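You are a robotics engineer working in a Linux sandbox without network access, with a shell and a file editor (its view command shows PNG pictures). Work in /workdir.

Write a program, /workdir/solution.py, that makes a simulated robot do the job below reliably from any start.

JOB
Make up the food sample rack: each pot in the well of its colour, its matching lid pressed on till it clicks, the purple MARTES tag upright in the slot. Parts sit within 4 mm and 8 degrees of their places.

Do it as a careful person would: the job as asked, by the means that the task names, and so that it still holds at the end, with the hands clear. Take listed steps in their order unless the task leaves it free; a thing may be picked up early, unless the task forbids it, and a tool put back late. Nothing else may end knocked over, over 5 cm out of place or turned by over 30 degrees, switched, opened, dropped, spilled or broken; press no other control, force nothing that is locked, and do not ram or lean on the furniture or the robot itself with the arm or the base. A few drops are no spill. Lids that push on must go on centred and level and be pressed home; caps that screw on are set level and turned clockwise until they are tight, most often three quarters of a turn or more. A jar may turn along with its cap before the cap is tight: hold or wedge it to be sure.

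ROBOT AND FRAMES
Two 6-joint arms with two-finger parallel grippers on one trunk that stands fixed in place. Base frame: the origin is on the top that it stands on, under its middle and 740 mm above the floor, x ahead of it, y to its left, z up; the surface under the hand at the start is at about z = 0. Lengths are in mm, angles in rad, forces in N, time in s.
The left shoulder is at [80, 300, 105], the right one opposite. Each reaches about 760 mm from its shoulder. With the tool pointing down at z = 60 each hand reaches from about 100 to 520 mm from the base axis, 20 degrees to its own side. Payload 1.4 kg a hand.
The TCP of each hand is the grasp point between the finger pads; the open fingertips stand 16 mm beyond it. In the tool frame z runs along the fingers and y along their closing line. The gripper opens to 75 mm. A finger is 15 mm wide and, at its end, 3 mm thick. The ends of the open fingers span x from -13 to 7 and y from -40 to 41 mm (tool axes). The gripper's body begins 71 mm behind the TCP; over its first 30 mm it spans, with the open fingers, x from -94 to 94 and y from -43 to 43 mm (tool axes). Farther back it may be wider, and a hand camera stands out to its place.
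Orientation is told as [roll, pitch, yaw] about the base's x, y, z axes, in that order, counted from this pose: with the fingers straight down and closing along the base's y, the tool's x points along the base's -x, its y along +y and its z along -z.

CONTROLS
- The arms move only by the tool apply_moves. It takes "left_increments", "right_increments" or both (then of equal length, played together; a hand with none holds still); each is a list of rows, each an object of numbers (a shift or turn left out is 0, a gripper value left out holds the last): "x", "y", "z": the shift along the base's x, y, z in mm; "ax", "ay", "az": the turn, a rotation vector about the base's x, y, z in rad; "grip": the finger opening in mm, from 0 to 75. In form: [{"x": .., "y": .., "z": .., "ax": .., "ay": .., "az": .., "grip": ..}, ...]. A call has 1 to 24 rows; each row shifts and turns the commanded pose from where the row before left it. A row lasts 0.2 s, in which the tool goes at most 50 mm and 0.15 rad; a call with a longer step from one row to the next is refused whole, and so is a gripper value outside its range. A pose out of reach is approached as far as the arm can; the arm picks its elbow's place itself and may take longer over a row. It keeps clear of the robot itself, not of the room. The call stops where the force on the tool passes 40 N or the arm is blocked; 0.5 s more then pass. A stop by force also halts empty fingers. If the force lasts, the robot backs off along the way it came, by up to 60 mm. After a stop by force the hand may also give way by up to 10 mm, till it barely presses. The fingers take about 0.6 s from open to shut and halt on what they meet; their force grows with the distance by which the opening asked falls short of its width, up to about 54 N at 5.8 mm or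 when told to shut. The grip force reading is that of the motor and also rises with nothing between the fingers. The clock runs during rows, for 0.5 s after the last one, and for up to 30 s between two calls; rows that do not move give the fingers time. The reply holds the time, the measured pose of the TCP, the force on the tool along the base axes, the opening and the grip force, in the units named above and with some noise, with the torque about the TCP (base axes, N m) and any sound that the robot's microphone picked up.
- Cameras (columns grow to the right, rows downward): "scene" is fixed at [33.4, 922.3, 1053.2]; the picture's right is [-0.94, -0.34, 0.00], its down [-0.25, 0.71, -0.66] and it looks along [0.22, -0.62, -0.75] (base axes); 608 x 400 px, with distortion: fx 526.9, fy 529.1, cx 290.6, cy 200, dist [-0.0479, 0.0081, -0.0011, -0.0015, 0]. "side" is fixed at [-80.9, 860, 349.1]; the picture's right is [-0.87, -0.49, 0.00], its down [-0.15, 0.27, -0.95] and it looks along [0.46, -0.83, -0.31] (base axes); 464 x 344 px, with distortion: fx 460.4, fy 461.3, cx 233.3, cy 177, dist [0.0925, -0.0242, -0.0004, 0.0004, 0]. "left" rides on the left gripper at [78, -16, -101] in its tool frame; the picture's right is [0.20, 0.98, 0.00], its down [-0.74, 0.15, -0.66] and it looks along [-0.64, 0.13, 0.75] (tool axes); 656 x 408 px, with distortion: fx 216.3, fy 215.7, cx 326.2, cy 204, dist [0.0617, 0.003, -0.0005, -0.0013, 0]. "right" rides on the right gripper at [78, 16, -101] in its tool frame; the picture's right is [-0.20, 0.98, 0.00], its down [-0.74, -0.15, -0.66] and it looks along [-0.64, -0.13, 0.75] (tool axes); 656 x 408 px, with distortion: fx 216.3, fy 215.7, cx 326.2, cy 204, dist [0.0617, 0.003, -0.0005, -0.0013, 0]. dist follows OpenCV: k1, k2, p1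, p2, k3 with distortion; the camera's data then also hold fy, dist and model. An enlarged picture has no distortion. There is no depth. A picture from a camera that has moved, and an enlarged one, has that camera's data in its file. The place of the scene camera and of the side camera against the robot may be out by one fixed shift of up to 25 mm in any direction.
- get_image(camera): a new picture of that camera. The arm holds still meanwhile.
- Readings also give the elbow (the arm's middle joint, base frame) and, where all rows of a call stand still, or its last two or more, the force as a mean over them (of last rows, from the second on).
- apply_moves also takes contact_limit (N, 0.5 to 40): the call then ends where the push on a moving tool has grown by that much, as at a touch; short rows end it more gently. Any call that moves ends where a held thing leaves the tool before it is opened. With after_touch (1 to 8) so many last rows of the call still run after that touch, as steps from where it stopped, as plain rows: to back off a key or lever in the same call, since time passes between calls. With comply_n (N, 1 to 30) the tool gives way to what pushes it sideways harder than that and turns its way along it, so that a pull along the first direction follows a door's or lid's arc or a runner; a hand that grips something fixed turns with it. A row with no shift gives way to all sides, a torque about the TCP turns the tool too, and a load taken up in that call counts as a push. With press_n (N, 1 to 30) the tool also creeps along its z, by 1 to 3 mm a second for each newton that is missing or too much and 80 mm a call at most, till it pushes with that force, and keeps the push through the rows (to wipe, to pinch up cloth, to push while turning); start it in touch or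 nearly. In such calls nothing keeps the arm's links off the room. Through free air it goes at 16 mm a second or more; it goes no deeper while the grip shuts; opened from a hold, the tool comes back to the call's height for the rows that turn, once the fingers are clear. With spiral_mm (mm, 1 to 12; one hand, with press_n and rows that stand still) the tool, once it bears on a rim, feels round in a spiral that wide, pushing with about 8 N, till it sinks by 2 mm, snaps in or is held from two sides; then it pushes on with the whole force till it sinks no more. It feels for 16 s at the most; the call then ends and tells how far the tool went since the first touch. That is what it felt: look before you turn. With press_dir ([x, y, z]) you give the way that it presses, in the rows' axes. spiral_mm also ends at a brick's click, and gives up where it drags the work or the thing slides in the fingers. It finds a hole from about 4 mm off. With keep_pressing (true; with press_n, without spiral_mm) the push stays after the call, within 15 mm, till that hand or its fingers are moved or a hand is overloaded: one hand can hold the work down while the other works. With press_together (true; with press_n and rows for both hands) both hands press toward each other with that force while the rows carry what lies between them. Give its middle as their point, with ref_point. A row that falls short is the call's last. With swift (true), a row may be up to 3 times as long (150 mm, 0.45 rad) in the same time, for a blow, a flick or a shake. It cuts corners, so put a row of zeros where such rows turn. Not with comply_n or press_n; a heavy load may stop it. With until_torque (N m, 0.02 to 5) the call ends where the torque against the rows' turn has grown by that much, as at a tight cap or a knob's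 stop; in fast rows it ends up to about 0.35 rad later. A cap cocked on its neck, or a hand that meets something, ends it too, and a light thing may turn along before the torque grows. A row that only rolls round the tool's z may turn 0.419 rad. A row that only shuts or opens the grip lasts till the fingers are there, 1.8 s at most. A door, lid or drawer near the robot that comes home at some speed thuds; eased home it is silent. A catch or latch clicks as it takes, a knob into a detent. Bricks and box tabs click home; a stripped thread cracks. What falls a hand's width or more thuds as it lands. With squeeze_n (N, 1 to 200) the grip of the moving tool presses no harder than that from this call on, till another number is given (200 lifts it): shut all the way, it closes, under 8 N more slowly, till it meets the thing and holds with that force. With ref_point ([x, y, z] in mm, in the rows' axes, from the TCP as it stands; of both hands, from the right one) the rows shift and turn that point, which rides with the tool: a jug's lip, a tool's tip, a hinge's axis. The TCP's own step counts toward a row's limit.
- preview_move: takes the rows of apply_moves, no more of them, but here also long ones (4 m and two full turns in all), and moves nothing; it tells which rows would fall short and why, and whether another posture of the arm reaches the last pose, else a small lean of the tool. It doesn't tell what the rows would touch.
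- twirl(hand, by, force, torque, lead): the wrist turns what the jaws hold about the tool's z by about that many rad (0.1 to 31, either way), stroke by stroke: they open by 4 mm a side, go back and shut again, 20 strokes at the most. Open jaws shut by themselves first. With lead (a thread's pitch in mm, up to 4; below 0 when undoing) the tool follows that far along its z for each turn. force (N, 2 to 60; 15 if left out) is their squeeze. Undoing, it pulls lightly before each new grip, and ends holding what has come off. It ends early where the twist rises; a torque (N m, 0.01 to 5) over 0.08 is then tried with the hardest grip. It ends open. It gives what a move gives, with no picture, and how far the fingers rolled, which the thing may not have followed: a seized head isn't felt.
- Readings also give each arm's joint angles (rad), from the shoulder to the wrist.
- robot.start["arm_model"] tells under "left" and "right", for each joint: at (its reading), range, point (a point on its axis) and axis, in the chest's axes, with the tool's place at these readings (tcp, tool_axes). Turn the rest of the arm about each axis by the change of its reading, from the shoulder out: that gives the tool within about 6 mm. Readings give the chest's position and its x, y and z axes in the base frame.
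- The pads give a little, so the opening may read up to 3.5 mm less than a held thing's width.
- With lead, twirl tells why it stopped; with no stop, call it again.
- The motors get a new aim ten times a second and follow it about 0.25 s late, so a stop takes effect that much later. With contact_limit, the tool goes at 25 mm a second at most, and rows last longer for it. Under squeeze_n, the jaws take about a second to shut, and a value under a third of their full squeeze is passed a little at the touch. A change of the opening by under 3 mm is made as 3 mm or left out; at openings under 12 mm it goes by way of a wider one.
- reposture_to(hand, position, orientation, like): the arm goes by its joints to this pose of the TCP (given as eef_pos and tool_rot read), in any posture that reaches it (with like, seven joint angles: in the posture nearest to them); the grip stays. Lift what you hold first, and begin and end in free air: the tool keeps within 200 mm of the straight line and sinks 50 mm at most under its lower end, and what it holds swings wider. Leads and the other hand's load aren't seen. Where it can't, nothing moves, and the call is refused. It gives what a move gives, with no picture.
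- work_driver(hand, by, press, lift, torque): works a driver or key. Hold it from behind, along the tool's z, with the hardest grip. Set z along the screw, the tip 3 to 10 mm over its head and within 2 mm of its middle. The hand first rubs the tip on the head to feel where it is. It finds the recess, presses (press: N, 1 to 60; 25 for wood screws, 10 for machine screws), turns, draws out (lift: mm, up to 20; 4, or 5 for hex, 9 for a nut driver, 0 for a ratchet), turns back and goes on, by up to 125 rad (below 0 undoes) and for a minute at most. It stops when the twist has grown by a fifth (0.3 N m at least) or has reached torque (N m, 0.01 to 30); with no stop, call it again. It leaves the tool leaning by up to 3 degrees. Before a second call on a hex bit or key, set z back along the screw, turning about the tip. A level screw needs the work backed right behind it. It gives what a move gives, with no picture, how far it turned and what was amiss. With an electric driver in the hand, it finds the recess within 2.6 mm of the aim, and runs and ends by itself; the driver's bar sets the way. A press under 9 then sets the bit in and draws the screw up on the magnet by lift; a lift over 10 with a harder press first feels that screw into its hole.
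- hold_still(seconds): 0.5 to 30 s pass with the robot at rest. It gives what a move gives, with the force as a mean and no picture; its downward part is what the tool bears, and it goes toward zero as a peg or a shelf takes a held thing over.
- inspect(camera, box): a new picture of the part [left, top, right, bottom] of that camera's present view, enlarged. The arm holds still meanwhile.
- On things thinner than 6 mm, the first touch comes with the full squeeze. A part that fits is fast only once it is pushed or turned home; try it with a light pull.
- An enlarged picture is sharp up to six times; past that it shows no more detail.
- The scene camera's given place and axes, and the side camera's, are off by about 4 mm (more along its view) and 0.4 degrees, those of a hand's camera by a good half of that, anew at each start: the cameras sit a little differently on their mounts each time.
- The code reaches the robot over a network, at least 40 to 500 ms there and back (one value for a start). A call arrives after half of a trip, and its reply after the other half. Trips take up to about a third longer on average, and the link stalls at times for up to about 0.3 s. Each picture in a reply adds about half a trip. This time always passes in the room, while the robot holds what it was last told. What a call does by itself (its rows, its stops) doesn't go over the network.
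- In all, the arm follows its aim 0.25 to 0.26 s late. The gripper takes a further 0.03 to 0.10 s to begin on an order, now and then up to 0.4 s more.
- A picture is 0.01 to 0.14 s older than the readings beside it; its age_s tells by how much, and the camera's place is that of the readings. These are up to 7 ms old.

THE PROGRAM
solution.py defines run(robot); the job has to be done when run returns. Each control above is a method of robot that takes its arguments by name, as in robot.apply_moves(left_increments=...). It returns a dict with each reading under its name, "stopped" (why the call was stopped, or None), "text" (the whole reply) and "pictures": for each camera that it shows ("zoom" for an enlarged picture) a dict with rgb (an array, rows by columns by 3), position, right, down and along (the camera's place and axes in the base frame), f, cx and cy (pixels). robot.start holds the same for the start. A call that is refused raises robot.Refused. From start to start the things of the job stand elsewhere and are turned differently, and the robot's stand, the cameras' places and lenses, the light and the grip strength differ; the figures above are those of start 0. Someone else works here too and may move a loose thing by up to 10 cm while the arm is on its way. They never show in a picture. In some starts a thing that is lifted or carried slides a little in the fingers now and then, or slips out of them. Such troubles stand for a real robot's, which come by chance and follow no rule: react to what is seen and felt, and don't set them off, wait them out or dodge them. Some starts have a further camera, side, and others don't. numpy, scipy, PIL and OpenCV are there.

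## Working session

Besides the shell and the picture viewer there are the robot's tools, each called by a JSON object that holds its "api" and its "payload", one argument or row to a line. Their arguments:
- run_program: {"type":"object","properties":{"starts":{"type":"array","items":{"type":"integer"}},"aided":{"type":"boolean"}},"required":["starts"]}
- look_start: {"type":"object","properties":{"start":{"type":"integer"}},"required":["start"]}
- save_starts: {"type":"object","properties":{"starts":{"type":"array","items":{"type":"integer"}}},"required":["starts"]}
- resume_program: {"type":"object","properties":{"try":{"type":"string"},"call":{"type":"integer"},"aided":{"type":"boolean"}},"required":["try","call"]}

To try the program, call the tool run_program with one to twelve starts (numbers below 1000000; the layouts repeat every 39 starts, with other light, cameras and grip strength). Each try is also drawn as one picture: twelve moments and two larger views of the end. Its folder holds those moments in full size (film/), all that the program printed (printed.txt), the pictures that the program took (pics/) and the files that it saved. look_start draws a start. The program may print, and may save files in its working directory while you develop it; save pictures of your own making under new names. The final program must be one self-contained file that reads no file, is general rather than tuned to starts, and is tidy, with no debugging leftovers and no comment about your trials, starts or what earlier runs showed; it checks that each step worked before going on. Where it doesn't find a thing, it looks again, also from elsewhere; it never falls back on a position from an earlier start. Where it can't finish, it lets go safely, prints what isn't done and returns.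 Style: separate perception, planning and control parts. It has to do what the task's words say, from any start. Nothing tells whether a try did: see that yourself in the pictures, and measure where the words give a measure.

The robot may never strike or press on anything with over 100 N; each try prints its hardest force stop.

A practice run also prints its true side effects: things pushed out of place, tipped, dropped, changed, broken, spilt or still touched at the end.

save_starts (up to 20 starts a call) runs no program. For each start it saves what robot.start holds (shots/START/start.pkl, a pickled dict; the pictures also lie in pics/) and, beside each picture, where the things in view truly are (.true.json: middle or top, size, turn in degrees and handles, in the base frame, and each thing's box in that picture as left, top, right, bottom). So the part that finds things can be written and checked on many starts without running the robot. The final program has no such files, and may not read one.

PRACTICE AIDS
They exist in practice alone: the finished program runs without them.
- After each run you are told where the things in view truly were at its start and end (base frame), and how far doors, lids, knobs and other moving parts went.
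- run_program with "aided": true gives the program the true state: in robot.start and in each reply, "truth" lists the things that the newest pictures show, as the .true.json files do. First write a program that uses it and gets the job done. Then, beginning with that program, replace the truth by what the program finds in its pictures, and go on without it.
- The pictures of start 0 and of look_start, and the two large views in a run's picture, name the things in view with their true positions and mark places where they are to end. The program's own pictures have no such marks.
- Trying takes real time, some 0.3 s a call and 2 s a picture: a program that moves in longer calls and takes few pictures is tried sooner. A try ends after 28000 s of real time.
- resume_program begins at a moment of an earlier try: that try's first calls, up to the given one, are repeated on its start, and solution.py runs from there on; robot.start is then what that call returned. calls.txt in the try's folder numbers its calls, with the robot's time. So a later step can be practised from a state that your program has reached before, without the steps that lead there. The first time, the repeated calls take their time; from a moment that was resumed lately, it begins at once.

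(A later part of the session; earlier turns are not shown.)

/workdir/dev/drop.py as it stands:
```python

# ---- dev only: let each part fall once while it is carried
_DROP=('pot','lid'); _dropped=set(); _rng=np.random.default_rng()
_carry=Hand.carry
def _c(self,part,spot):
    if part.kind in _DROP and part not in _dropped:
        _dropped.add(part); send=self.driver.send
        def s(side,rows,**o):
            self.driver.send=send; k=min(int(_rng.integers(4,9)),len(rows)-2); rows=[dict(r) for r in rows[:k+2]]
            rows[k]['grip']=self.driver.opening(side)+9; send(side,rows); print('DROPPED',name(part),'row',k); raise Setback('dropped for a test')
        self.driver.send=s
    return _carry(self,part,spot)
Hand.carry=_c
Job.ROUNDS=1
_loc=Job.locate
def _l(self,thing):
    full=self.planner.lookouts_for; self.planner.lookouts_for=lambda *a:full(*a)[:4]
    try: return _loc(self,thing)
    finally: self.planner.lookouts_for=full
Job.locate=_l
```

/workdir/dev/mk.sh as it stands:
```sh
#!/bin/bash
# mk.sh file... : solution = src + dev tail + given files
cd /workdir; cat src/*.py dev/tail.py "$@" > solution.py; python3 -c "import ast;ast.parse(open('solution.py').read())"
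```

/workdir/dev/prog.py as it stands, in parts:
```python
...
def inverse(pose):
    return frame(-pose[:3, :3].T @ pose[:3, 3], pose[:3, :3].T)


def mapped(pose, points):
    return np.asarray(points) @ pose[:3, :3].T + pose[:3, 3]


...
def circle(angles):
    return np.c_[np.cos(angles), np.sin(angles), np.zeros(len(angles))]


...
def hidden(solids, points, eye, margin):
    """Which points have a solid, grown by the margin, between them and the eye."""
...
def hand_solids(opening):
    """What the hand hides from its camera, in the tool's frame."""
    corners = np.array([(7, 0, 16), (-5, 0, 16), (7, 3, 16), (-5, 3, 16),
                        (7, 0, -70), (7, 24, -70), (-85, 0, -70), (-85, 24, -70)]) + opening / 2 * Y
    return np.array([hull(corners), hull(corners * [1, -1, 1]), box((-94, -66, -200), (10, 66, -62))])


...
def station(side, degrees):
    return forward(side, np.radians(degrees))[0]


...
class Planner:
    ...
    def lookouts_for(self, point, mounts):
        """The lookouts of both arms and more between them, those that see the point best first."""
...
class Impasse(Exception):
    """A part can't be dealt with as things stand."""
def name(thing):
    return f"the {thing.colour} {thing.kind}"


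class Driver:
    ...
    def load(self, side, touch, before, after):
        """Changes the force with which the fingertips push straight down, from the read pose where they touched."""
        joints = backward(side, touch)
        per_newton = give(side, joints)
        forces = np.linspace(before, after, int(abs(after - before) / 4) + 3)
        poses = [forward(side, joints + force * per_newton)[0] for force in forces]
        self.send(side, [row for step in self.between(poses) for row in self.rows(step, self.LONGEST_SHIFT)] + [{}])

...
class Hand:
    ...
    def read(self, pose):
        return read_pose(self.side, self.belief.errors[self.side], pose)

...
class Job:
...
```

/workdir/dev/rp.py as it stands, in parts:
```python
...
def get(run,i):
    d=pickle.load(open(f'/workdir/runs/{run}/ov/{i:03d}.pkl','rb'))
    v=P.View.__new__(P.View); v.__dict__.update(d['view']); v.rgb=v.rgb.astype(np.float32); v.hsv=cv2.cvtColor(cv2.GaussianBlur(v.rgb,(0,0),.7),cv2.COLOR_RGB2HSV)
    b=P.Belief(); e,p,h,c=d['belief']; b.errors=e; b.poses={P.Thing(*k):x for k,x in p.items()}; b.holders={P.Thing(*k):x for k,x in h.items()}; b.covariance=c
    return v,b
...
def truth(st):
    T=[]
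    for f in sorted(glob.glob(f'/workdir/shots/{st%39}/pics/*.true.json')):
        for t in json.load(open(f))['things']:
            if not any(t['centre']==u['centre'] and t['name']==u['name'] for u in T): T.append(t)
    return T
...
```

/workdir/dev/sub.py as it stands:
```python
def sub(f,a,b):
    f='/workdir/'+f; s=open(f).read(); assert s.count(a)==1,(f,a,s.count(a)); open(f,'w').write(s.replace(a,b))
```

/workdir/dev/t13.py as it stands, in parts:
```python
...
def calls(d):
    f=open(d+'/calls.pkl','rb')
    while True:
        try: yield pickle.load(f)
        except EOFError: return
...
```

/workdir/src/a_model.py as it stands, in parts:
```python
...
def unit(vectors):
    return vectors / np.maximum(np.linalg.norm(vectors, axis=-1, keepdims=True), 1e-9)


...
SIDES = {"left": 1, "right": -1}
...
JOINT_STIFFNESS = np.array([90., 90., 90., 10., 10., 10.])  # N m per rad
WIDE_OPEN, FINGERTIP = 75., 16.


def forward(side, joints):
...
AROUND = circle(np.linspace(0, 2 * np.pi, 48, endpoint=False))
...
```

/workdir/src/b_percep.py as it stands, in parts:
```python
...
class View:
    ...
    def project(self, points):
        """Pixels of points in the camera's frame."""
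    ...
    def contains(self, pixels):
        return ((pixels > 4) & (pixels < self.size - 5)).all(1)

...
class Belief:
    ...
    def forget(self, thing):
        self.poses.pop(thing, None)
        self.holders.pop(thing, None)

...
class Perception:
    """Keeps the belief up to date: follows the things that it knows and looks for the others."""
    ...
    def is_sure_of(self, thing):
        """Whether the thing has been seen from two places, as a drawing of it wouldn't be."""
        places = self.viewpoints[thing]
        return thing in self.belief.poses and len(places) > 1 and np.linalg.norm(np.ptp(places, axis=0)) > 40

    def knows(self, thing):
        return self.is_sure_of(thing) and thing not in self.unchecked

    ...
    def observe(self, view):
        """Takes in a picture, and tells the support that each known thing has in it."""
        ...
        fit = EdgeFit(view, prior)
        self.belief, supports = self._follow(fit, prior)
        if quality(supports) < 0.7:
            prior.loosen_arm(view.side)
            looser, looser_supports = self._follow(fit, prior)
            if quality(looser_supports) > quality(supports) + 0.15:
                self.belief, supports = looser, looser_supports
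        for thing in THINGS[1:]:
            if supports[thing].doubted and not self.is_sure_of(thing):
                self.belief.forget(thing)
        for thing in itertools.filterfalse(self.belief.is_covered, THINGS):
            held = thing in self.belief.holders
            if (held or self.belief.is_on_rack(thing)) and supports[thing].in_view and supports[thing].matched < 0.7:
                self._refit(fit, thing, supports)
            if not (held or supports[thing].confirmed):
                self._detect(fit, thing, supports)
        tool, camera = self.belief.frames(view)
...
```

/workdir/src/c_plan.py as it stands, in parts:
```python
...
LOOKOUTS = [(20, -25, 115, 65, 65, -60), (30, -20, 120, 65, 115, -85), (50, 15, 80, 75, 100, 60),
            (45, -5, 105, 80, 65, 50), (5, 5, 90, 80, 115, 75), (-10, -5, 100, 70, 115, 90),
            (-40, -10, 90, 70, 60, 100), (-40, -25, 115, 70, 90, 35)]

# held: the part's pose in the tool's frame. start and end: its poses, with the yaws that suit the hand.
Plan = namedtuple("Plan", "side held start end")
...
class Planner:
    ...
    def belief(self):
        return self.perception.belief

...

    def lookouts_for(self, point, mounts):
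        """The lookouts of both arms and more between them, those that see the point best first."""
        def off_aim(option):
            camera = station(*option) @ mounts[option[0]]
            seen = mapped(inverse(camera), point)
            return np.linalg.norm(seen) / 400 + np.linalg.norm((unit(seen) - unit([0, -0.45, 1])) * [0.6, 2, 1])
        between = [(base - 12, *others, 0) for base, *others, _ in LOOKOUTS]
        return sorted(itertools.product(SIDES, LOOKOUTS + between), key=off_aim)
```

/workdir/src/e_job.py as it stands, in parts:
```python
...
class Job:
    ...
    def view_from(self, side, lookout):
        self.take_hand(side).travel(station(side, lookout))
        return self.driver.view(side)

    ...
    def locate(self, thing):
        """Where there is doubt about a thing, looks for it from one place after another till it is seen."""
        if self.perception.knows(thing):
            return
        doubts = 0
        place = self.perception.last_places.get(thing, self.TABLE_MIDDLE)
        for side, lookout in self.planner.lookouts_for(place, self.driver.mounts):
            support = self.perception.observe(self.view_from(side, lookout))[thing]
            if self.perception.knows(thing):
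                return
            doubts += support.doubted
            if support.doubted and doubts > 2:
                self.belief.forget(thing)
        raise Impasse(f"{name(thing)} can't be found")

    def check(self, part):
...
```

View /workdir/dev/m1.png

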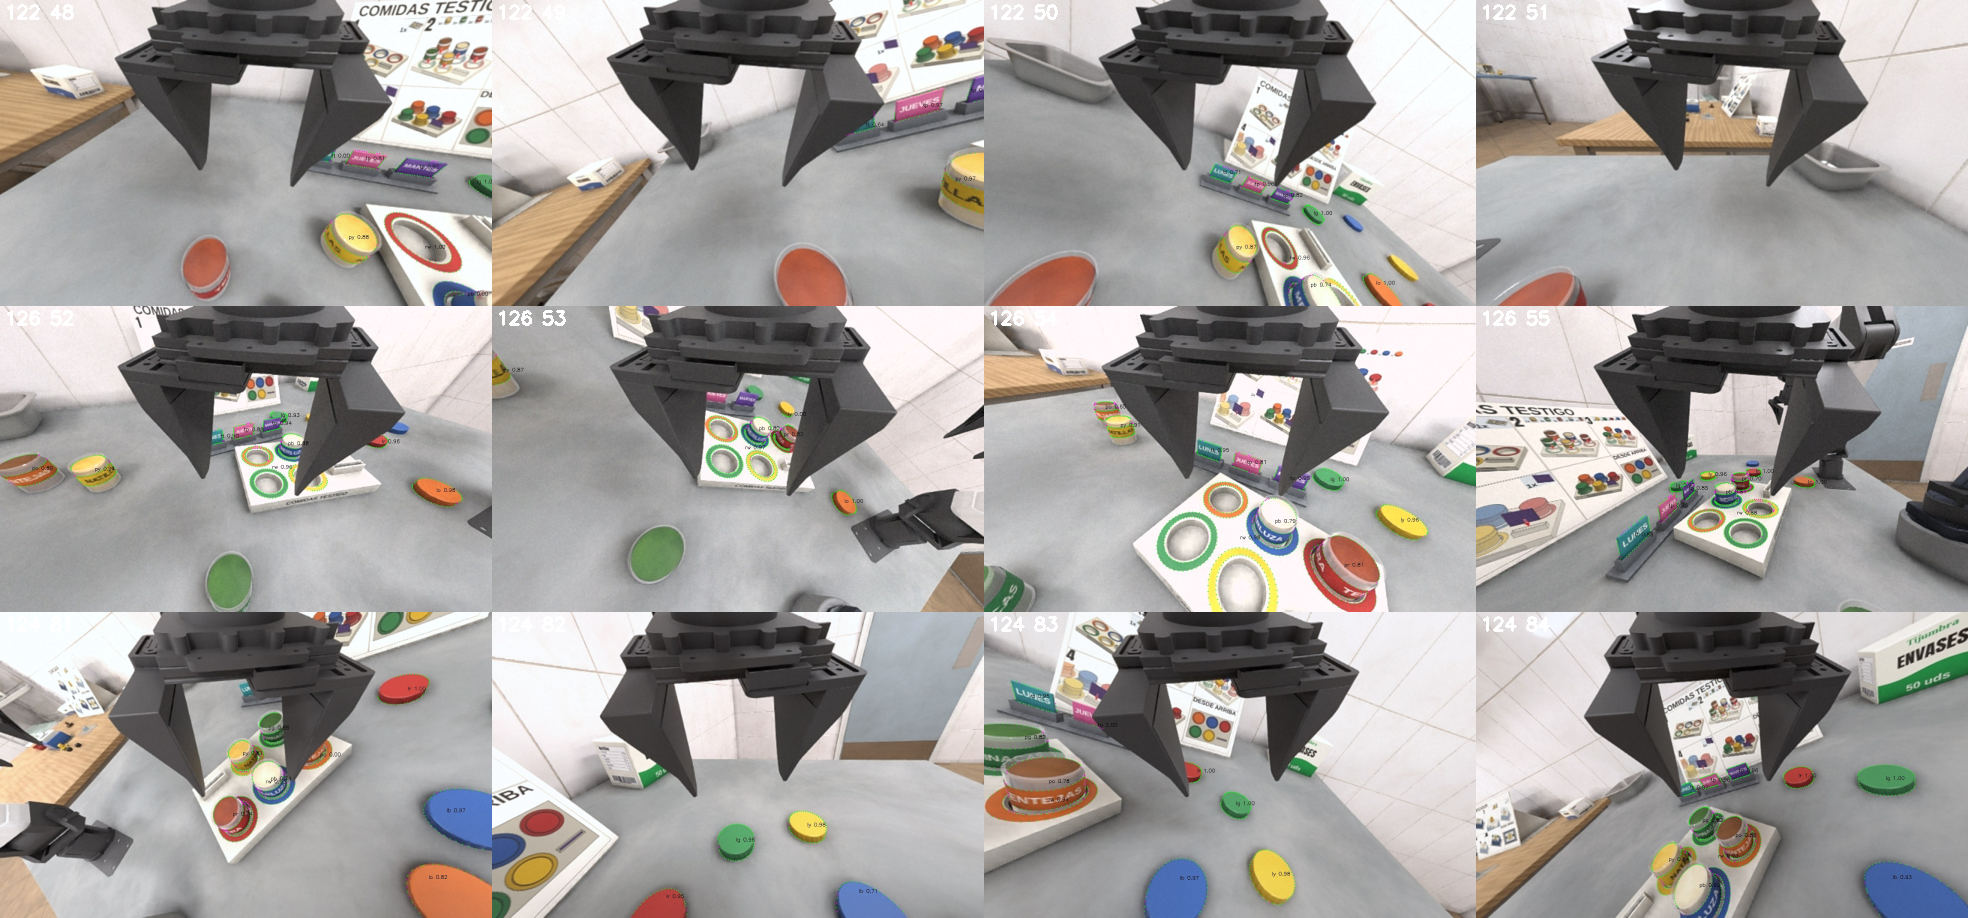

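```bash
cd /workdir; cat dev/load.py; cat > dev/t21.py <<'E'
from rp import *
v,b=get('022_start122',48); vr,_=get('022_start124',81)
V={'left':v,'right':vr}; mounts={s:V[s].mount for s in V}
pl=P.Planner(P.Perception())
L=pl.lookouts_for(np.array([300,0,0.]),mounts)
def good(side,deg,p,kind):
    tool=P.station(side,deg); cam=tool@mounts[side]; eye=cam[:3,3]
    pts=p+28*P.circle(np.linspace(0,2*np.pi,8,endpoint=False))+(30 if kind=='pot' else 10)*P.Z
    seen=P.mapped(P.inverse(cam),pts)
    ok=V[side].contains(V[side].project(seen))&(np.linalg.norm(seen,axis=1)<500)&(seen[:,2]>0)
    ok&=~P.hidden(np.concatenate([P.hand_solids(75)@P.inverse(tool),P.FIXTURES]),pts,eye,1.2)
    d=eye-p; slant=np.degrees(np.arctan2(d[2]-50,np.hypot(*d[:2])))
    return ok.mean()>0.7 and (kind=='lid' or slant<58)
for kind in('pot','lid'):
    print(kind)
    for x in range(560,60,-40):
        print('%4d'%x,' '.join('%2d'%sum(good(s,d,np.array([x,y,0.]),kind) for s,d in L) for y in range(560,-561,-40)))
for d in P.LOOKOUTS+[P.PARKING]:
    t=P.station('left',d); c=t@mounts['left']; print(d,t[:3,3],c[:3,3],c[:3,2].round(2))
E
cd dev; python3 t21.py
```

```text
import sys,types,glob
def load():
    src=''.join(open(f).read() for f in sorted(glob.glob('/workdir/src/*.py')))
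    open('/workdir/dev/prog.py','w').write(src)
    sys.path.insert(0,'/workdir/dev'); import prog; return prog
pot
 560  5  5  5  6  8  7  4  4  6  6  5  5  6  4  2  4  6  5  5  6  6  3  4  7  8  6  4  5  5
 520  5  6  5  7  8  6  6  5  4  5  6  5  4  5  4  5  4  5  6  5  5  5  5  6  8  6  6  6  4
 480  7  7  7  8  7  7  6  7  4  4  6  5  4  7  7  7  4  5  5  4  4  7  6  7  7  8  7  7  6
 440  5  7  8  8  6  8  7  6  4  5  4  6  8  7  8  7  8  6  4  5  4  6  7  8  6  8  8  7  6
 400  6  7  8  8  8  7  5  5  7  5  7  9  9 10  8 10 10  9  7  5  7  6  5  7  8  8  8  7  6
 360  7  7  8  7  9  6  4  5  5  9  7 11 11 10 10 10 11 11  7  9  5  5  4  6  8  7  8  7  7
 320  7  8  7  7  6  4  4  4  6  6  8 10  9 11 10 11  9 10  8  6  6  4  4  4  6  7  7  8  7
 280  7  7  7  6  5  4  4  5  5  5  7  9  8  8  8  8  8 10  8  5  5  5  4  4  5  6  7  7  7
 240  6  6  4  4  4  3  2  3  2  3  4  3  3  3  4  3  3  3  4  3  2  2  2  3  4  4  4  6  6
 200  3  4  4  3  3  3  2  2  1  4  4  4  3  4  4  4  3  5  4  4  1  2  1  3  3  3  4  4  3
 160  2  4  4  3  2  3  1  2  3  3  2  4  4  4  4  4  4  4  2  3  3  2  1  3  2  3  4  4  2
 120  4  4  4  3  3  0  0  4  4  2  2  4  4  4  4  4  4  4  2  2  4  4  0  0  3  3  4  4  4
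  80  3  4  4  3  2  0  0  0  1  1  2  3  4  4  4  4  4  3  2  1  1  0  0  0  1  3  4  4  3
lid
 560  2  5  5  6  7  7  5  5  5  5  6  6  5  4  2  4  5  6  6  5  5  5  6  7  7  6  5  5  2
 520  4  7  9  8  9  8  8  6  5  5  6  5  4  5  5  5  4  5  6  6  5  7  8  8  9  8  8  7  5
 480  8  8 10  9  8  8  8  8  5  5  6  5  6  6 10  6  6  5  6  4  5  8  8  8  8  9 10  8  8
 440  6  8  9  9  7  9  8  8  7  6  5  7  8  9 10  9  8  7  5  6  8  8  8  9  7  9  9  8  6
 400  7  9  9  8  9  9  7  7  9  6  8 10 11 10 10 10 11 10  8  6  9  7  7  9  9  8  9  9  7
 360  8  9  9  8  8  8  7  7  7 10  9 12 11 10 10 10 11 12  9 10  7  7  7  8  7  8  9  9  8
 320  9  9  8  7  8  7  7  6  8  8  9 11 10 11 12 11 10 11  9  8  8  6  7  7  8  7  8  9  9
 280  8  9  7  6  7  5  6  6  6  6  8  9  9 11 12 11  9  9  8  7  6  6  6  5  8  7  7  9  8
 240  7  6  4  5  5  4  3  5  4  4  4  6  5  6  6  6  5  6  4  4  4  5  3  4  5  5  4  6  7
 200  4  4  4  4  5  4  3  4  3  5  5  5  5  6  6  6  5  5  5  5  4  4  3  4  5  4  4  4  4
 160  3  4  4  3  3  4  3  4  5  5  3  6  6  6  6  6  6  6  3  5  5  4  3  4  3  3  4  4  4
 120  4  4  4  3  3  0  0  4  3  3  4  5  6  6  6  6  6  5  4  3  3  4  0  0  3  3  4  4  4
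  80  3  4  3  3  0  0  0  0  0  0  3  3  5  6  6  6  5  3  3  0  0  0  0  0  0  3  3  4  3
(20, -25, 115, 65, 65, -60) [268.9 185.9 176.7] [229.5 302.3 212.9] [ 0.3 -0.9 -0.2]
(30, -20, 120, 65, 115, -85) [315.1 279.7 169.5] [281.2 331.  281.8] [ 0.2 -0.4 -0.9]
(50, 15, 80, 75, 100, 60) [283.7  19.9 153.9] [187.8 -10.2 233.3] [ 0.8  0.2 -0.6]
(45, -5, 105, 80, 65, 50) [144.6  72.9 174.1] [102.3  83.3 294.5] [ 0.4 -0.1 -0.9]
(5, 5, 90, 80, 115, 75) [363.7 305.3 163.7] [345.2 191.6 219.5] [ 0.1  0.9 -0.4]
(-10, -5, 100, 70, 115, 90) [359.3 383.6 171.4] [380.8 272.4 231.1] [-0.2  0.9 -0.4]
(-40, -10, 90, 70, 60, 100) [374.9 406.7 300.4] [357.3 373.  422.7] [ 0.1  0.3 -0.9]
(-40, -25, 115, 70, 90, 35) [230.8 410.3 166.1] [203.6 310.2 241.2] [ 0.2  0.8 -0.6]
(-60, -15, 105, 67, 90, 0) [185.  516.6 181.6] [144.4 411.6 242.7] [ 0.3  0.8 -0.4]
```

```bash
cd /workdir/dev; cat sub.py; cat t4.py | head -40; python3 - <<'E'
from sub import sub
sub('src/c_plan.py','''    def lookouts_for(self, point, mounts):
        """The lookouts of both arms and more between them, those that see the point best first."""
        def off_aim(option):
            camera = station(*option) @ mounts[option[0]]
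            seen = mapped(inverse(camera), point)
            return np.linalg.norm(seen) / 400 + np.linalg.norm((unit(seen) - unit([0, -0.45, 1])) * [0.6, 2, 1])
        between = [(base - 12, *others, 0) for base, *others, _ in LOOKOUTS]
        return sorted(itertools.product(SIDES, LOOKOUTS + between), key=off_aim)
''','''    def prospect(self, thing, place, tool, mount):
        """How well a hand's camera would show a thing about this place: in full, from near by and at a slant."""
        camera, points = tool @ mount, place * [1, 1, 0] + 45 * AROUND[::4] + 20 * Z
        seen, eye = mapped(inverse(camera), points), camera[:3, 3]
        solids = np.concatenate([self.belief.solids(but=[thing]), hand_solids(WIDE_OPEN) @ inverse(tool)])
        shown = (np.abs(seen[:, :2]) < FIELD_OF_VIEW * seen[:, 2:]).all(1) & ~hidden(solids, points, eye, 0)
        return shown.mean() - np.linalg.norm(eye - place) / 800 - 5 * max(unit(eye - place)[2] - 0.85, 0)
''')
sub('src/c_plan.py','''(-40, -25, 115, 70, 90, 35)]
''','''(-40, -25, 115, 70, 90, 35)]
MORE_LOOKOUTS = [(base - 12, *others, 0) for base, *others, _ in LOOKOUTS]
''')
sub('src/a_model.py','''WIDE_OPEN, FINGERTIP = 75., 16.
''','''WIDE_OPEN, FINGERTIP = 75., 16.
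FIELD_OF_VIEW = np.array([1.3, 0.85])  # tangents of a hand camera's half angles
''')
sub('src/e_job.py','''        if self.perception.knows(thing):
            return
        doubts = 0
        place = self.perception.last_places.get(thing, self.TABLE_MIDDLE)
        for side, lookout in self.planner.lookouts_for(place, self.driver.mounts):
            support = self.perception.observe(self.view_from(side, lookout))[thing]
            if self.perception.knows(thing):
                return
            doubts += support.doubted
            if support.doubted and doubts > 2:
                self.belief.forget(thing)
        raise Impasse(f"{name(thing)} can't be found")
''','''        def prospect(option):
            place = self.perception.last_places.get(thing, self.TABLE_MIDDLE)
            return self.planner.prospect(thing, place, station(*option), self.driver.mounts[option[0]])

        untried, doubts = list(itertools.product(SIDES, LOOKOUTS + MORE_LOOKOUTS)), 0
        while not self.perception.knows(thing):
            if not untried:
                raise Impasse(f"{name(thing)} can't be found")
            untried.sort(key=prospect)
            support = self.perception.observe(self.view_from(*untried.pop()))[thing]
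            doubts += support.doubted
            if support.doubted and doubts > 2:
                self.belief.forget(thing)
''')
sub('src/b_percep.py','''            if supports[thing].doubted and not self.is_sure_of(thing):''','''            if supports[thing].refuted and not self.is_sure_of(thing):''')
E
```

```text
def sub(f,a,b):
    f='/workdir/'+f; s=open(f).read(); assert s.count(a)==1,(f,a,s.count(a)); open(f,'w').write(s.replace(a,b))
from rp import *
verbose=len(sys.argv)>2
for d in sorted(sum([glob.glob('/workdir/runs/'+g) for g in sys.argv[1].split(',')],[])):
    run=os.path.basename(d); st=int(run.split('start')[1]); t0=time.time()
    per=P.Perception(); obs=per.observe; bad=[]
    def o(v):
        s=obs(v); bad.extend(t for t in s if s[t].doubted)
        if verbose: print('  ',v.i,v.side,line(s))
        return s
    per.observe=o; V=[get(run,i)[0] for i in range(16)]
    for i,v in enumerate(V): v.i=i
    per.survey(V); E=dbg.errors(P,per.belief,truth(st))
    w=sorted(E,key=lambda t:-np.linalg.norm(E[t]))[:2]
    print(run,f'{time.time()-t0:.0f}s unsure',[t.kind[0]+t.colour[:2] for t in P.THINGS if not per.is_sure_of(t)],'doubts',len(bad),'worst',*[f'{t.kind[0]}{t.colour[:2]}{E[t]}' for t in w],flush=True)
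```

```bash
cd /workdir/dev; python3 - <<'E'
from sub import sub
sub('src/c_plan.py','place * [1, 1, 0] + 45 * AROUND[::4]','place + 45 * AROUND[::4]')
s=open('drop.py').read(); s=s[:s.index('_loc=Job.locate')]+'''_loc=Job.locate
def _l(self,thing):
    n=_cnt[0]
    try: return _loc(self,thing)
    finally:
        if _cnt[0]>n: print('LOOKS',name(thing),_cnt[0]-n)
Job.locate=_l
'''
open('drop.py','w').write(s)
E
cat > drops.sh <<'E'
#!/bin/bash
for d in $(ls -d /workdir/runs/$1_start* | sort -V); do echo "--- $(basename $d)"; awk '/^DROPPED/{printf "%s%s %s:", nl,substr($3,1,2),$4; nl="; "; next} /^LOOKS/{printf " L%s",$NF} /TRUTH/&&$NF>20{printf " [%s %s %s %s tilt %s]",$2,$4,$5,$6,$NF} /^Setback|^Put off/&&!/for a test/{printf " | %s",substr($0,10,35)} /^Not done|made up|Error/{print "\n"$0}' $d/log.txt | sed -E 's/\.0//g' | cut -c1-700; done
E
(for p in '018_zzz,021_start11[1-4]' '021_start11[5-8]' '021_start119,021_start1[24]*' '022_*'; do python3 t4.py "$p" & done; wait) | cut -c1-150; ./mk.sh dev/drop.py
```

```text
021_start119 6s unsure ['tte'] doubts 3 worst lre[ 4.2 -0.1 -1.1] pbl[-2.7  2.   0.5]
021_start111 7s unsure [] doubts 3 worst pbl[ 2.6 -2.8 -0.4] lgr[-2.5 -2.3 -0.3]
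021_start115 8s unsure [] doubts 3 worst lgr[ 3.4  0.  -1.4] lre[ 2.4 -1.5 -0.8]
022_start121 9s unsure [] doubts 5 worst lgr[ 3.8  0.8 -1.2] lre[ 3.7 -0.7 -1. ]
021_start120 7s unsure [] doubts 2 worst pgr[1.6 2.3 0.2] pye[0.6 1.9 0.2]
021_start112 8s unsure [] doubts 4 worst lgr[ 4.2 -0.1 -0.9] pre[-4.3 -0.1  0.3]
021_start116 7s unsure [] doubts 1 worst pbl[-0.5  3.2 -0.6] lye[ 2.4 -1.9 -0.3]
022_start122 9s unsure [] doubts 5 worst pbl[-1.3  2.8 -0. ] lbl[ 2.7 -0.1 -0.5]
021_start141 6s unsure [] doubts 2 worst pre[-1.   3.2  0.4] lgr[ 3.1 -1.  -0.3]
021_start113 7s unsure [] doubts 3 worst lgr[-1.7 -2.4 -1. ] por[2.4 0.2 0.2]
022_start123 5s unsure [] doubts 1 worst lbl[ 3.2 -2.1 -0.5] lye[ 1.8 -1.9 -0.5]
021_start117 8s unsure [] doubts 4 worst lgr[ 0.4 -3.7 -1.4] lbl[ 0.1 -2.6 -1. ]
021_start148 7s unsure [] doubts 2 worst lbl[ 3.1 -1.8 -0.7] lgr[ 3.5 -0.7 -0.7]
021_start114 6s unsure [] doubts 5 worst por[ 0.5  2.2 -0.6] pye[ 0.1  2.  -0.4]
022_start124 5s unsure [] doubts 3 worst pgr[ 1.7  1.2 -0.7] por[ 1.5  1.6 -0.3]
021_start118 6s unsure [] doubts 4 worst lbl[-93.4 -12.7  -0.7] lgr[ 2.7 -0.5 -1.3]
022_start125 3s unsure [] doubts 4 worst pgr[ 4.9  2.6 -1. ] por[ 3.5  3.3 -0.4]
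022_start126 3s unsure [] doubts 2 worst tpi[-1.8 -6.8 -0. ] tte[-1.  -2.6 -0. ]
```

```bash
cd /workdir; python3 - <<'E'
import pickle
f=open('runs/021_start118/calls.pkl','rb'); last={}
try:
    i=0
    while True:
        k,a,o=pickle.load(f); i+=1
        if i>45: break
        for t in o.get('truth') or []:
            if 'lid' in t['name']: last.setdefault(tuple(t['centre']),i)
except EOFError: pass
print(last)
E
grep -m8 TRUTH runs/021_start118/log.txt; cd dev; python3 -c "
from rp import *
print([t['centre'] for t in truth(118) if 'lid' in t['name']])"
```

```text
{(201.0, -164.0, 7.0): 1, (297.0, -198.0, 7.0): 1, (392.0, -187.0, 7.0): 1, (528.0, -253.0, 7.0): 1, (261.0, -303.0, 7.0): 1}
    TRUTH lentil sample [402.0, 129.0, 109.0] yaw 139.0 tilt 0
    TRUTH lentil sample [401.0, 128.0, 59.0] yaw 139.0 tilt 0
    TRUTH lentil sample [401.0, 127.0, 39.0] yaw 139.0 tilt 0
    TRUTH lentil sample [401.0, 127.0, 37.0] yaw 139.0 tilt 0
    TRUTH fish sample [395.0, 47.0, 110.0] yaw 116.0 tilt 0
    TRUTH fish sample [395.0, 49.0, 56.0] yaw 116.0 tilt 1
    TRUTH fish sample [395.0, 49.0, 61.0] yaw 116.0 tilt 0
    TRUTH fish sample [395.0, 48.0, 37.0] yaw 116.0 tilt 0
[[201.0, -164.0, 7.0], [392.0, -187.0, 7.0], [528.0, -253.0, 7.0], [261.0, -303.0, 7.0]]
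```

{"api": "run_program", "payload": {
  "starts": [127,128,129,130,131,132],
  "aided": true
}}

```text
start 127: the program ran to its end; ended at 896 s after 552 calls; force stops 0; side effects: none; picture: runs/023_start127/film.png
truly, at the start (base frame, mm): sample rack middle [269.0, 93.0, 22.0], turned -14.0 degrees; lentil sample middle [411.0, 550.0, 29.0], turned -31.0 degrees; fish sample middle [273.0, 416.0, 29.0], turned 8.0 degrees; meat sample middle [566.0, 473.0, 29.0], turned 136.0 degrees; spinach sample middle [233.0, 289.0, 29.0], turned -172.0 degrees; custard sample middle [317.0, 319.0, 29.0], turned -162.0 degrees; tuesday tag middle [522.0, 101.0, 32.0], turned -83.0 degrees; sample lid middle [466.0, -84.0, 7.0], turned 91.0 degrees; sample lid middle [436.0, -172.0, 7.0], turned 52.0 degrees; sample lid middle [254.0, -125.0, 7.0], turned -58.0 degrees; sample lid middle [553.0, -80.0, 7.0], turned 89.0 degrees; sample lid middle [217.0, -244.0, 7.0], turned -93.0 degrees; monday tag middle [500.0, 269.0, 32.0], turned -83.0 degrees; thursday tag middle [511.0, 185.0, 32.0], turned -83.0 degrees; tag holder middle [511.0, 185.0, 12.0], turned -83.0 degrees; leaflet middle [716.0, 166.0, 133.0], turned -87.0 degrees
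truly, at the end (base frame, mm): sample rack middle [269.0, 93.0, 22.0], turned -14.0 degrees; lentil sample middle [201.0, 152.0, 37.0], turned -113.0 degrees; fish sample middle [278.0, 133.0, 37.0], turned -103.0 degrees; meat sample middle [356.0, 111.0, 37.0], turned 96.0 degrees; spinach sample middle [182.0, 75.0, 37.0], turned -169.0 degrees; custard sample middle [258.0, 55.0, 37.0], turned 144.0 degrees; tuesday tag middle [336.0, 35.0, 52.0], turned 166.0 degrees; sample lid middle [201.0, 152.0, 63.0], turned 79.0 degrees; sample lid middle [278.0, 133.0, 62.0], turned 120.0 degrees; sample lid middle [356.0, 111.0, 62.0], turned -22.0 degrees; sample lid middle [182.0, 75.0, 62.0], turned 141.0 degrees; sample lid middle [258.0, 55.0, 63.0], turned -29.0 degrees; monday tag middle [500.0, 270.0, 32.0], turned -83.0 degrees

start 128: the program ran to its end; ended at 864 s after 541 calls; force stops 0; side effects: none; picture: runs/023_start128/film.png
truly, at the start (base frame, mm): sample rack middle [364.0, 59.0, 22.0], turned -91.0 degrees; lentil sample middle [247.0, 416.0, 29.0], turned -85.0 degrees; fish sample middle [256.0, 293.0, 29.0], turned 115.0 degrees; meat sample middle [502.0, 445.0, 29.0], turned 62.0 degrees; spinach sample middle [218.0, 144.0, 29.0], turned 99.0 degrees; custard sample middle [468.0, 341.0, 29.0], turned -164.0 degrees; tuesday tag middle [499.0, -15.0, 32.0], turned -89.0 degrees; sample lid middle [352.0, -132.0, 7.0], turned 109.0 degrees; sample lid middle [494.0, -184.0, 7.0], turned 136.0 degrees; sample lid middle [422.0, -303.0, 7.0], turned 42.0 degrees; sample lid middle [195.0, -189.0, 7.0], turned -73.0 degrees; sample lid middle [150.0, -67.0, 7.0], turned -39.0 degrees; monday tag middle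 [497.0, 155.0, 32.0], turned -89.0 degrees; thursday tag middle [498.0, 70.0, 32.0], turned -89.0 degrees; tag holder middle [498.0, 70.0, 12.0], turned -89.0 degrees; leaflet middle [678.0, 168.0, 133.0], turned -80.0 degrees
truly, at the end (base frame, mm): sample rack middle [364.0, 59.0, 22.0], turned -91.0 degrees; lentil sample middle [404.0, 139.0, 37.0], turned -142.0 degrees; fish sample middle [404.0, 57.0, 37.0], turned 69.0 degrees; meat sample middle [402.0, -21.0, 37.0], turned 2.0 degrees; spinach sample middle [335.0, 140.0, 44.0], turned 100.0 degrees; custard sample middle [324.0, 59.0, 37.0], turned 148.0 degrees; tuesday tag middle [323.0, -21.0, 52.0], turned -91.0 degrees; sample lid middle [404.0, 139.0, 62.0], turned 155.0 degrees; sample lid middle [404.0, 57.0, 62.0], turned 168.0 degrees; sample lid middle [402.0, -21.0, 63.0], turned 80.0 degrees; sample lid middle [195.0, -189.0, 7.0], turned -73.0 degrees; sample lid middle [324.0, 59.0, 62.0], turned -65.0 degrees

start 129: the program ran to its end; ended at 858 s after 549 calls; force stops 0; side effects: none; picture: runs/023_start129/film.png
truly, at the start (base frame, mm): sample rack middle [352.0, 0.0, 22.0], turned -91.0 degrees; lentil sample middle [373.0, 353.0, 29.0], turned 156.0 degrees; fish sample middle [200.0, -47.0, 29.0], turned 102.0 degrees; meat sample middle [171.0, 192.0, 29.0], turned -4.0 degrees; spinach sample middle [550.0, 306.0, 29.0], turned -168.0 degrees; custard sample middle [516.0, 126.0, 29.0], turned 157.0 degrees; tuesday tag middle [534.0, -157.0, 32.0], turned -88.0 degrees; sample lid middle [411.0, -339.0, 7.0], turned -38.0 degrees; sample lid middle [249.0, -395.0, 7.0], turned 102.0 degrees; sample lid middle [155.0, -201.0,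 7.0], turned 60.0 degrees; sample lid middle [567.0, -263.0, 7.0], turned -52.0 degrees; sample lid middle [462.0, -182.0, 7.0], turned -4.0 degrees; thursday tag middle [531.0, -72.0, 32.0], turned -88.0 degrees; tag holder middle [531.0, -72.0, 12.0], turned -88.0 degrees; monday tag middle [528.0, 13.0, 32.0], turned -88.0 degrees; leaflet middle [703.0, 71.0, 133.0], turned -93.0 degrees
truly, at the end (base frame, mm): sample rack middle [352.0, 0.0, 22.0], turned -91.0 degrees; lentil sample middle [393.0, 81.0, 37.0], turned 113.0 degrees; fish sample middle [198.0, -25.0, 25.0], turned 90.0 degrees; meat sample middle [235.0, 143.0, 25.0], turned 66.0 degrees; spinach sample middle [313.0, 82.0, 37.0], turned 147.0 degrees; custard sample middle [312.0, 2.0, 37.0], turned 92.0 degrees; tuesday tag middle [310.0, -79.0, 52.0], turned -91.0 degrees; sample lid middle [393.0, 81.0, 62.0], turned 16.0 degrees; sample lid middle [249.0, -395.0, 7.0], turned 102.0 degrees; sample lid middle [155.0, -201.0, 7.0], turned 60.0 degrees; sample lid middle [313.0, 82.0, 63.0], turned -60.0 degrees; sample lid middle [312.0, 2.0, 62.0], turned 61.0 degrees

start 130: the program ran to its end; ended at 1014 s after 702 calls; force stops 0; side effects: none; picture: runs/023_start130/film.png
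truly, at the start (base frame, mm): sample rack middle [324.0, 62.0, 22.0], turned -9.0 degrees; lentil sample middle [558.0, 350.0, 29.0], turned -169.0 degrees; fish sample middle [160.0, 250.0, 29.0], turned 50.0 degrees; meat sample middle [394.0, 364.0, 29.0], turned 8.0 degrees; spinach sample middle [154.0, 367.0, 29.0], turned 102.0 degrees; custard sample middle [547.0, 206.0, 29.0], turned -67.0 degrees; tuesday tag middle [501.0, -70.0, 32.0], turned -89.0 degrees; sample lid middle [216.0, -197.0, 7.0], turned 159.0 degrees; sample lid middle [233.0, -103.0, 7.0], turned 92.0 degrees; sample lid middle [260.0, -344.0, 7.0], turned -45.0 degrees; sample lid middle [497.0, -228.0, 7.0], turned -67.0 degrees; sample lid middle [334.0, -134.0, 7.0], turned 157.0 degrees; monday tag middle [497.0, 100.0, 32.0], turned -89.0 degrees; thursday tag middle [499.0, 15.0, 32.0], turned -89.0 degrees; tag holder middle [499.0, 15.0, 12.0], turned -89.0 degrees; pot box middle [730.0, -480.0, 65.0], turned -98.0 degrees
truly, at the end (base frame, mm): sample rack middle [324.0, 62.0, 22.0], turned -9.0 degrees; lentil sample middle [252.0, 114.0, 37.0], turned 138.0 degrees; fish sample middle [331.0, 101.0, 37.0], turned 1.0 degrees; meat sample middle [409.0, 89.0, 37.0], turned -36.0 degrees; spinach sample middle [238.0, 36.0, 37.0], turned 23.0 degrees; custard sample middle [240.0, 216.0, 25.0], turned -15.0 degrees; tuesday tag middle [396.0, 10.0, 52.0], turned -10.0 degrees; sample lid middle [285.0, -162.0, 7.0], turned -54.0 degrees; sample lid middle [331.0, 101.0, 62.0], turned 135.0 degrees; sample lid middle [409.0, 89.0, 62.0], turned 20.0 degrees; sample lid middle [238.0, 36.0, 62.0], turned -14.0 degrees; sample lid middle [335.0, -134.0, 7.0], turned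 157.0 degrees

start 131: the program ran to its end; ended at 1435 s after 1133 calls; force stops 0; side effects: none; picture: runs/023_start131/film.png
truly, at the start (base frame, mm): sample rack middle [261.0, 30.0, 22.0], turned 97.0 degrees; lentil sample middle [388.0, 246.0, 29.0], turned -17.0 degrees; fish sample middle [177.0, 218.0, 29.0], turned 157.0 degrees; meat sample middle [188.0, 448.0, 29.0], turned -15.0 degrees; spinach sample middle [283.0, 247.0, 29.0], turned -104.0 degrees; custard sample middle [278.0, 424.0, 29.0], turned 5.0 degrees; tuesday tag middle [474.0, -82.0, 32.0], turned -86.0 degrees; sample lid middle [125.0, -161.0, 7.0], turned 53.0 degrees; sample lid middle [226.0, -217.0, 7.0], turned -111.0 degrees; sample lid middle [407.0, -406.0, 7.0], turned -32.0 degrees; sample lid middle [466.0, -244.0, 7.0], turned 139.0 degrees; sample lid middle [313.0, -233.0, 7.0], turned 163.0 degrees; monday tag middle [463.0, 88.0, 32.0], turned -86.0 degrees; thursday tag middle [468.0, 3.0, 32.0], turned -86.0 degrees; tag holder middle [468.0, 3.0, 12.0], turned -86.0 degrees; pot box middle [680.0, -530.0, 65.0], turned -98.0 degrees
truly, at the end (base frame, mm): sample rack middle [261.0, 30.0, 22.0], turned 97.0 degrees; lentil sample middle [231.0, -53.0, 37.0], turned -69.0 degrees; fish sample middle [220.0, 25.0, 37.0], turned 89.0 degrees; meat sample middle [211.0, 105.0, 37.0], turned -92.0 degrees; spinach sample middle [310.0, -43.0, 37.0], turned -88.0 degrees; custard sample middle [300.0, 35.0, 37.0], turned -73.0 degrees; tuesday tag middle [290.0, 114.0, 52.0], turned -83.0 degrees; sample lid middle [103.0, -102.0, 7.0], turned 103.0 degrees; sample lid middle [220.0, 25.0, 63.0], turned -60.0 degrees; sample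 lid middle [211.0, 105.0, 62.0], turned 72.0 degrees; sample lid middle [310.0, -43.0, 62.0], turned 178.0 degrees; sample lid middle [300.0, 35.0, 62.0], turned -158.0 degrees

start 132: the program ran to its end; ended at 897 s after 537 calls; force stops 0; side effects: none; picture: runs/023_start132/film.png
truly, at the start (base frame, mm): sample rack middle [312.0, -171.0, 22.0], turned -129.0 degrees; lentil sample middle [414.0, 167.0, 29.0], turned 145.0 degrees; fish sample middle [454.0, 252.0, 29.0], turned -141.0 degrees; meat sample middle [328.0, 110.0, 29.0], turned -157.0 degrees; spinach sample middle [197.0, 142.0, 29.0], turned 177.0 degrees; custard sample middle [440.0, 63.0, 29.0], turned -28.0 degrees; tuesday tag middle [514.0, -212.0, 32.0], turned -107.0 degrees; sample lid middle [361.0, -436.0, 7.0], turned 171.0 degrees; sample lid middle [562.0, -369.0, 7.0], turned -178.0 degrees; sample lid middle [182.0, -456.0, 7.0], turned -36.0 degrees; sample lid middle [619.0, -477.0, 7.0], turned -89.0 degrees; sample lid middle [459.0, -484.0, 7.0], turned -143.0 degrees; thursday tag middle [539.0, -131.0, 32.0], turned -107.0 degrees; tag holder middle [539.0, -131.0, 12.0], turned -107.0 degrees; monday tag middle [564.0, -49.0, 32.0], turned -107.0 degrees; leaflet middle [714.0, -142.0, 133.0], turned -91.0 degrees
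truly, at the end (base frame, mm): sample rack middle [312.0, -171.0, 22.0], turned -129.0 degrees; lentil sample middle [393.0, -133.0, 37.0], turned 101.0 degrees; fish sample middle [343.0, -196.0, 37.0], turned -176.0 degrees; meat sample middle [292.0, -259.0, 37.0], turned 152.0 degrees; spinach sample middle [332.0, -83.0, 37.0], turned 142.0 degrees; custard sample middle [281.0, -146.0, 37.0], turned -32.0 degrees; tuesday tag middle [230.0, -207.0, 52.0], turned -129.0 degrees; sample lid middle [393.0, -133.0, 62.0], turned -128.0 degrees; sample lid middle [343.0, -196.0, 62.0], turned -148.0 degrees; sample lid middle [292.0, -259.0, 62.0], turned 33.0 degrees; sample lid middle [332.0, -83.0, 62.0], turned -30.0 degrees; sample lid middle [281.0, -146.0, 62.0], turned -61.0 degrees
```

```bash
cd /workdir; dev/drops.sh 023
```

```text
--- 023_start127
or pot: L1; bl pot: L2 | stopped in row 5 (left hand): the h L1; gr pot: L3; ye pot: L1; or lid: L1; bl lid: L1 | the blue lid has been moved.; re lid: L1; gr lid: L1; ye lid: L1
The rack is made up.
--- 023_start128
or pot: L1; bl pot: L4; re pot: L1 [spinach [335, 140, 44] tilt 56]; gr pot: L32 | the green pot can't be found.; ye pot: L1; or lid: L1; bl lid: L1; re lid: L1 | the green pot isn't in its well.; ye lid: L1
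Not done: the green pot, the green lid.
--- 023_start129
or pot: L1 L1 [fish [198, -25, 25] tilt 90]; bl pot: L32 | the blue pot can't be found. [meat [235, 143, 25] tilt 90]; re pot: L32 | the red pot can't be found.; gr pot: L2; ye pot: L1; or lid: L1 | the blue pot isn't in its well. | the red pot isn't in its well.; gr lid: L1; ye lid: L1
Not done: the blue pot, the red pot, the blue lid, the red lid.
--- 023_start130
or pot: L1; bl pot: L2; re pot: L1 | the green pot isn't where it was. L3; gr pot: L1 [custard [440, 161, 25] tilt 90]; ye pot: [custard [286, 203, 25] tilt 90] [custard [240, 216, 25] tilt 90] L32 | the yellow pot can't be found. [sample [253, -121, 16] tilt 21]; or lid: L13 | the orange lid isn't where it was. L2 | the orange lid isn't where it was. | the orange lid isn't where it was. | the orange lid isn't where it was. | the orange lid isn't where it was. | the orange lid isn't where it was. | the orange lid isn't where it was. | the orange lid isn't where it was. | the orange lid isn't where it was. [sample [285, -162, 7] tilt 180]; bl lid: L1; re lid: L1; gr lid: L1 | the yellow pot i
Not done: the yellow pot, the orange lid, the yellow lid.
--- 023_start131
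or pot: L2; bl pot: L3; re pot: L1; gr pot: L2; ye pot: L1 [sample [103, -102, 10] tilt 174]; or lid: [sample [103, -102, 7] tilt 180] L2 [sample [229, -55, 95] tilt 180] [sample [232, -52, 78] tilt 179] [sample [232, -54, 76] tilt 179] [sample [231, -54, 78] tilt 179] [sample [231, -54, 73] tilt 180] [sample [231, -54, 92] tilt 179] [sample [231, -53, 81] tilt 179] | the orange lid doesn't go in. [sample [106, -101, 95] tilt 179] [sample [103, -103, 15] tilt 180] [sample [103, -101, 15] tilt 179] [sample [234, -51, 79] tilt 179] [sample [231, -55, 81] tilt 180] [sample [233, -53, 93] tilt 180] [sample [231, -53, 83] tilt 180] | the orange lid doesn't go in. [sample [106, -102, 91] tilt 179]
Not done: the orange lid.
--- 023_start132
 | stopped in row 6 (left hand): the h L2bl pot: L2; re pot: L1; gr pot: L1; ye pot: L3; or lid: L1; bl lid: L1; re lid: L1; gr lid: L1; ye lid: L1
The rack is made up.
```

```bash
cd /workdir; dev/mk.sh
```

```text
(no output)
```

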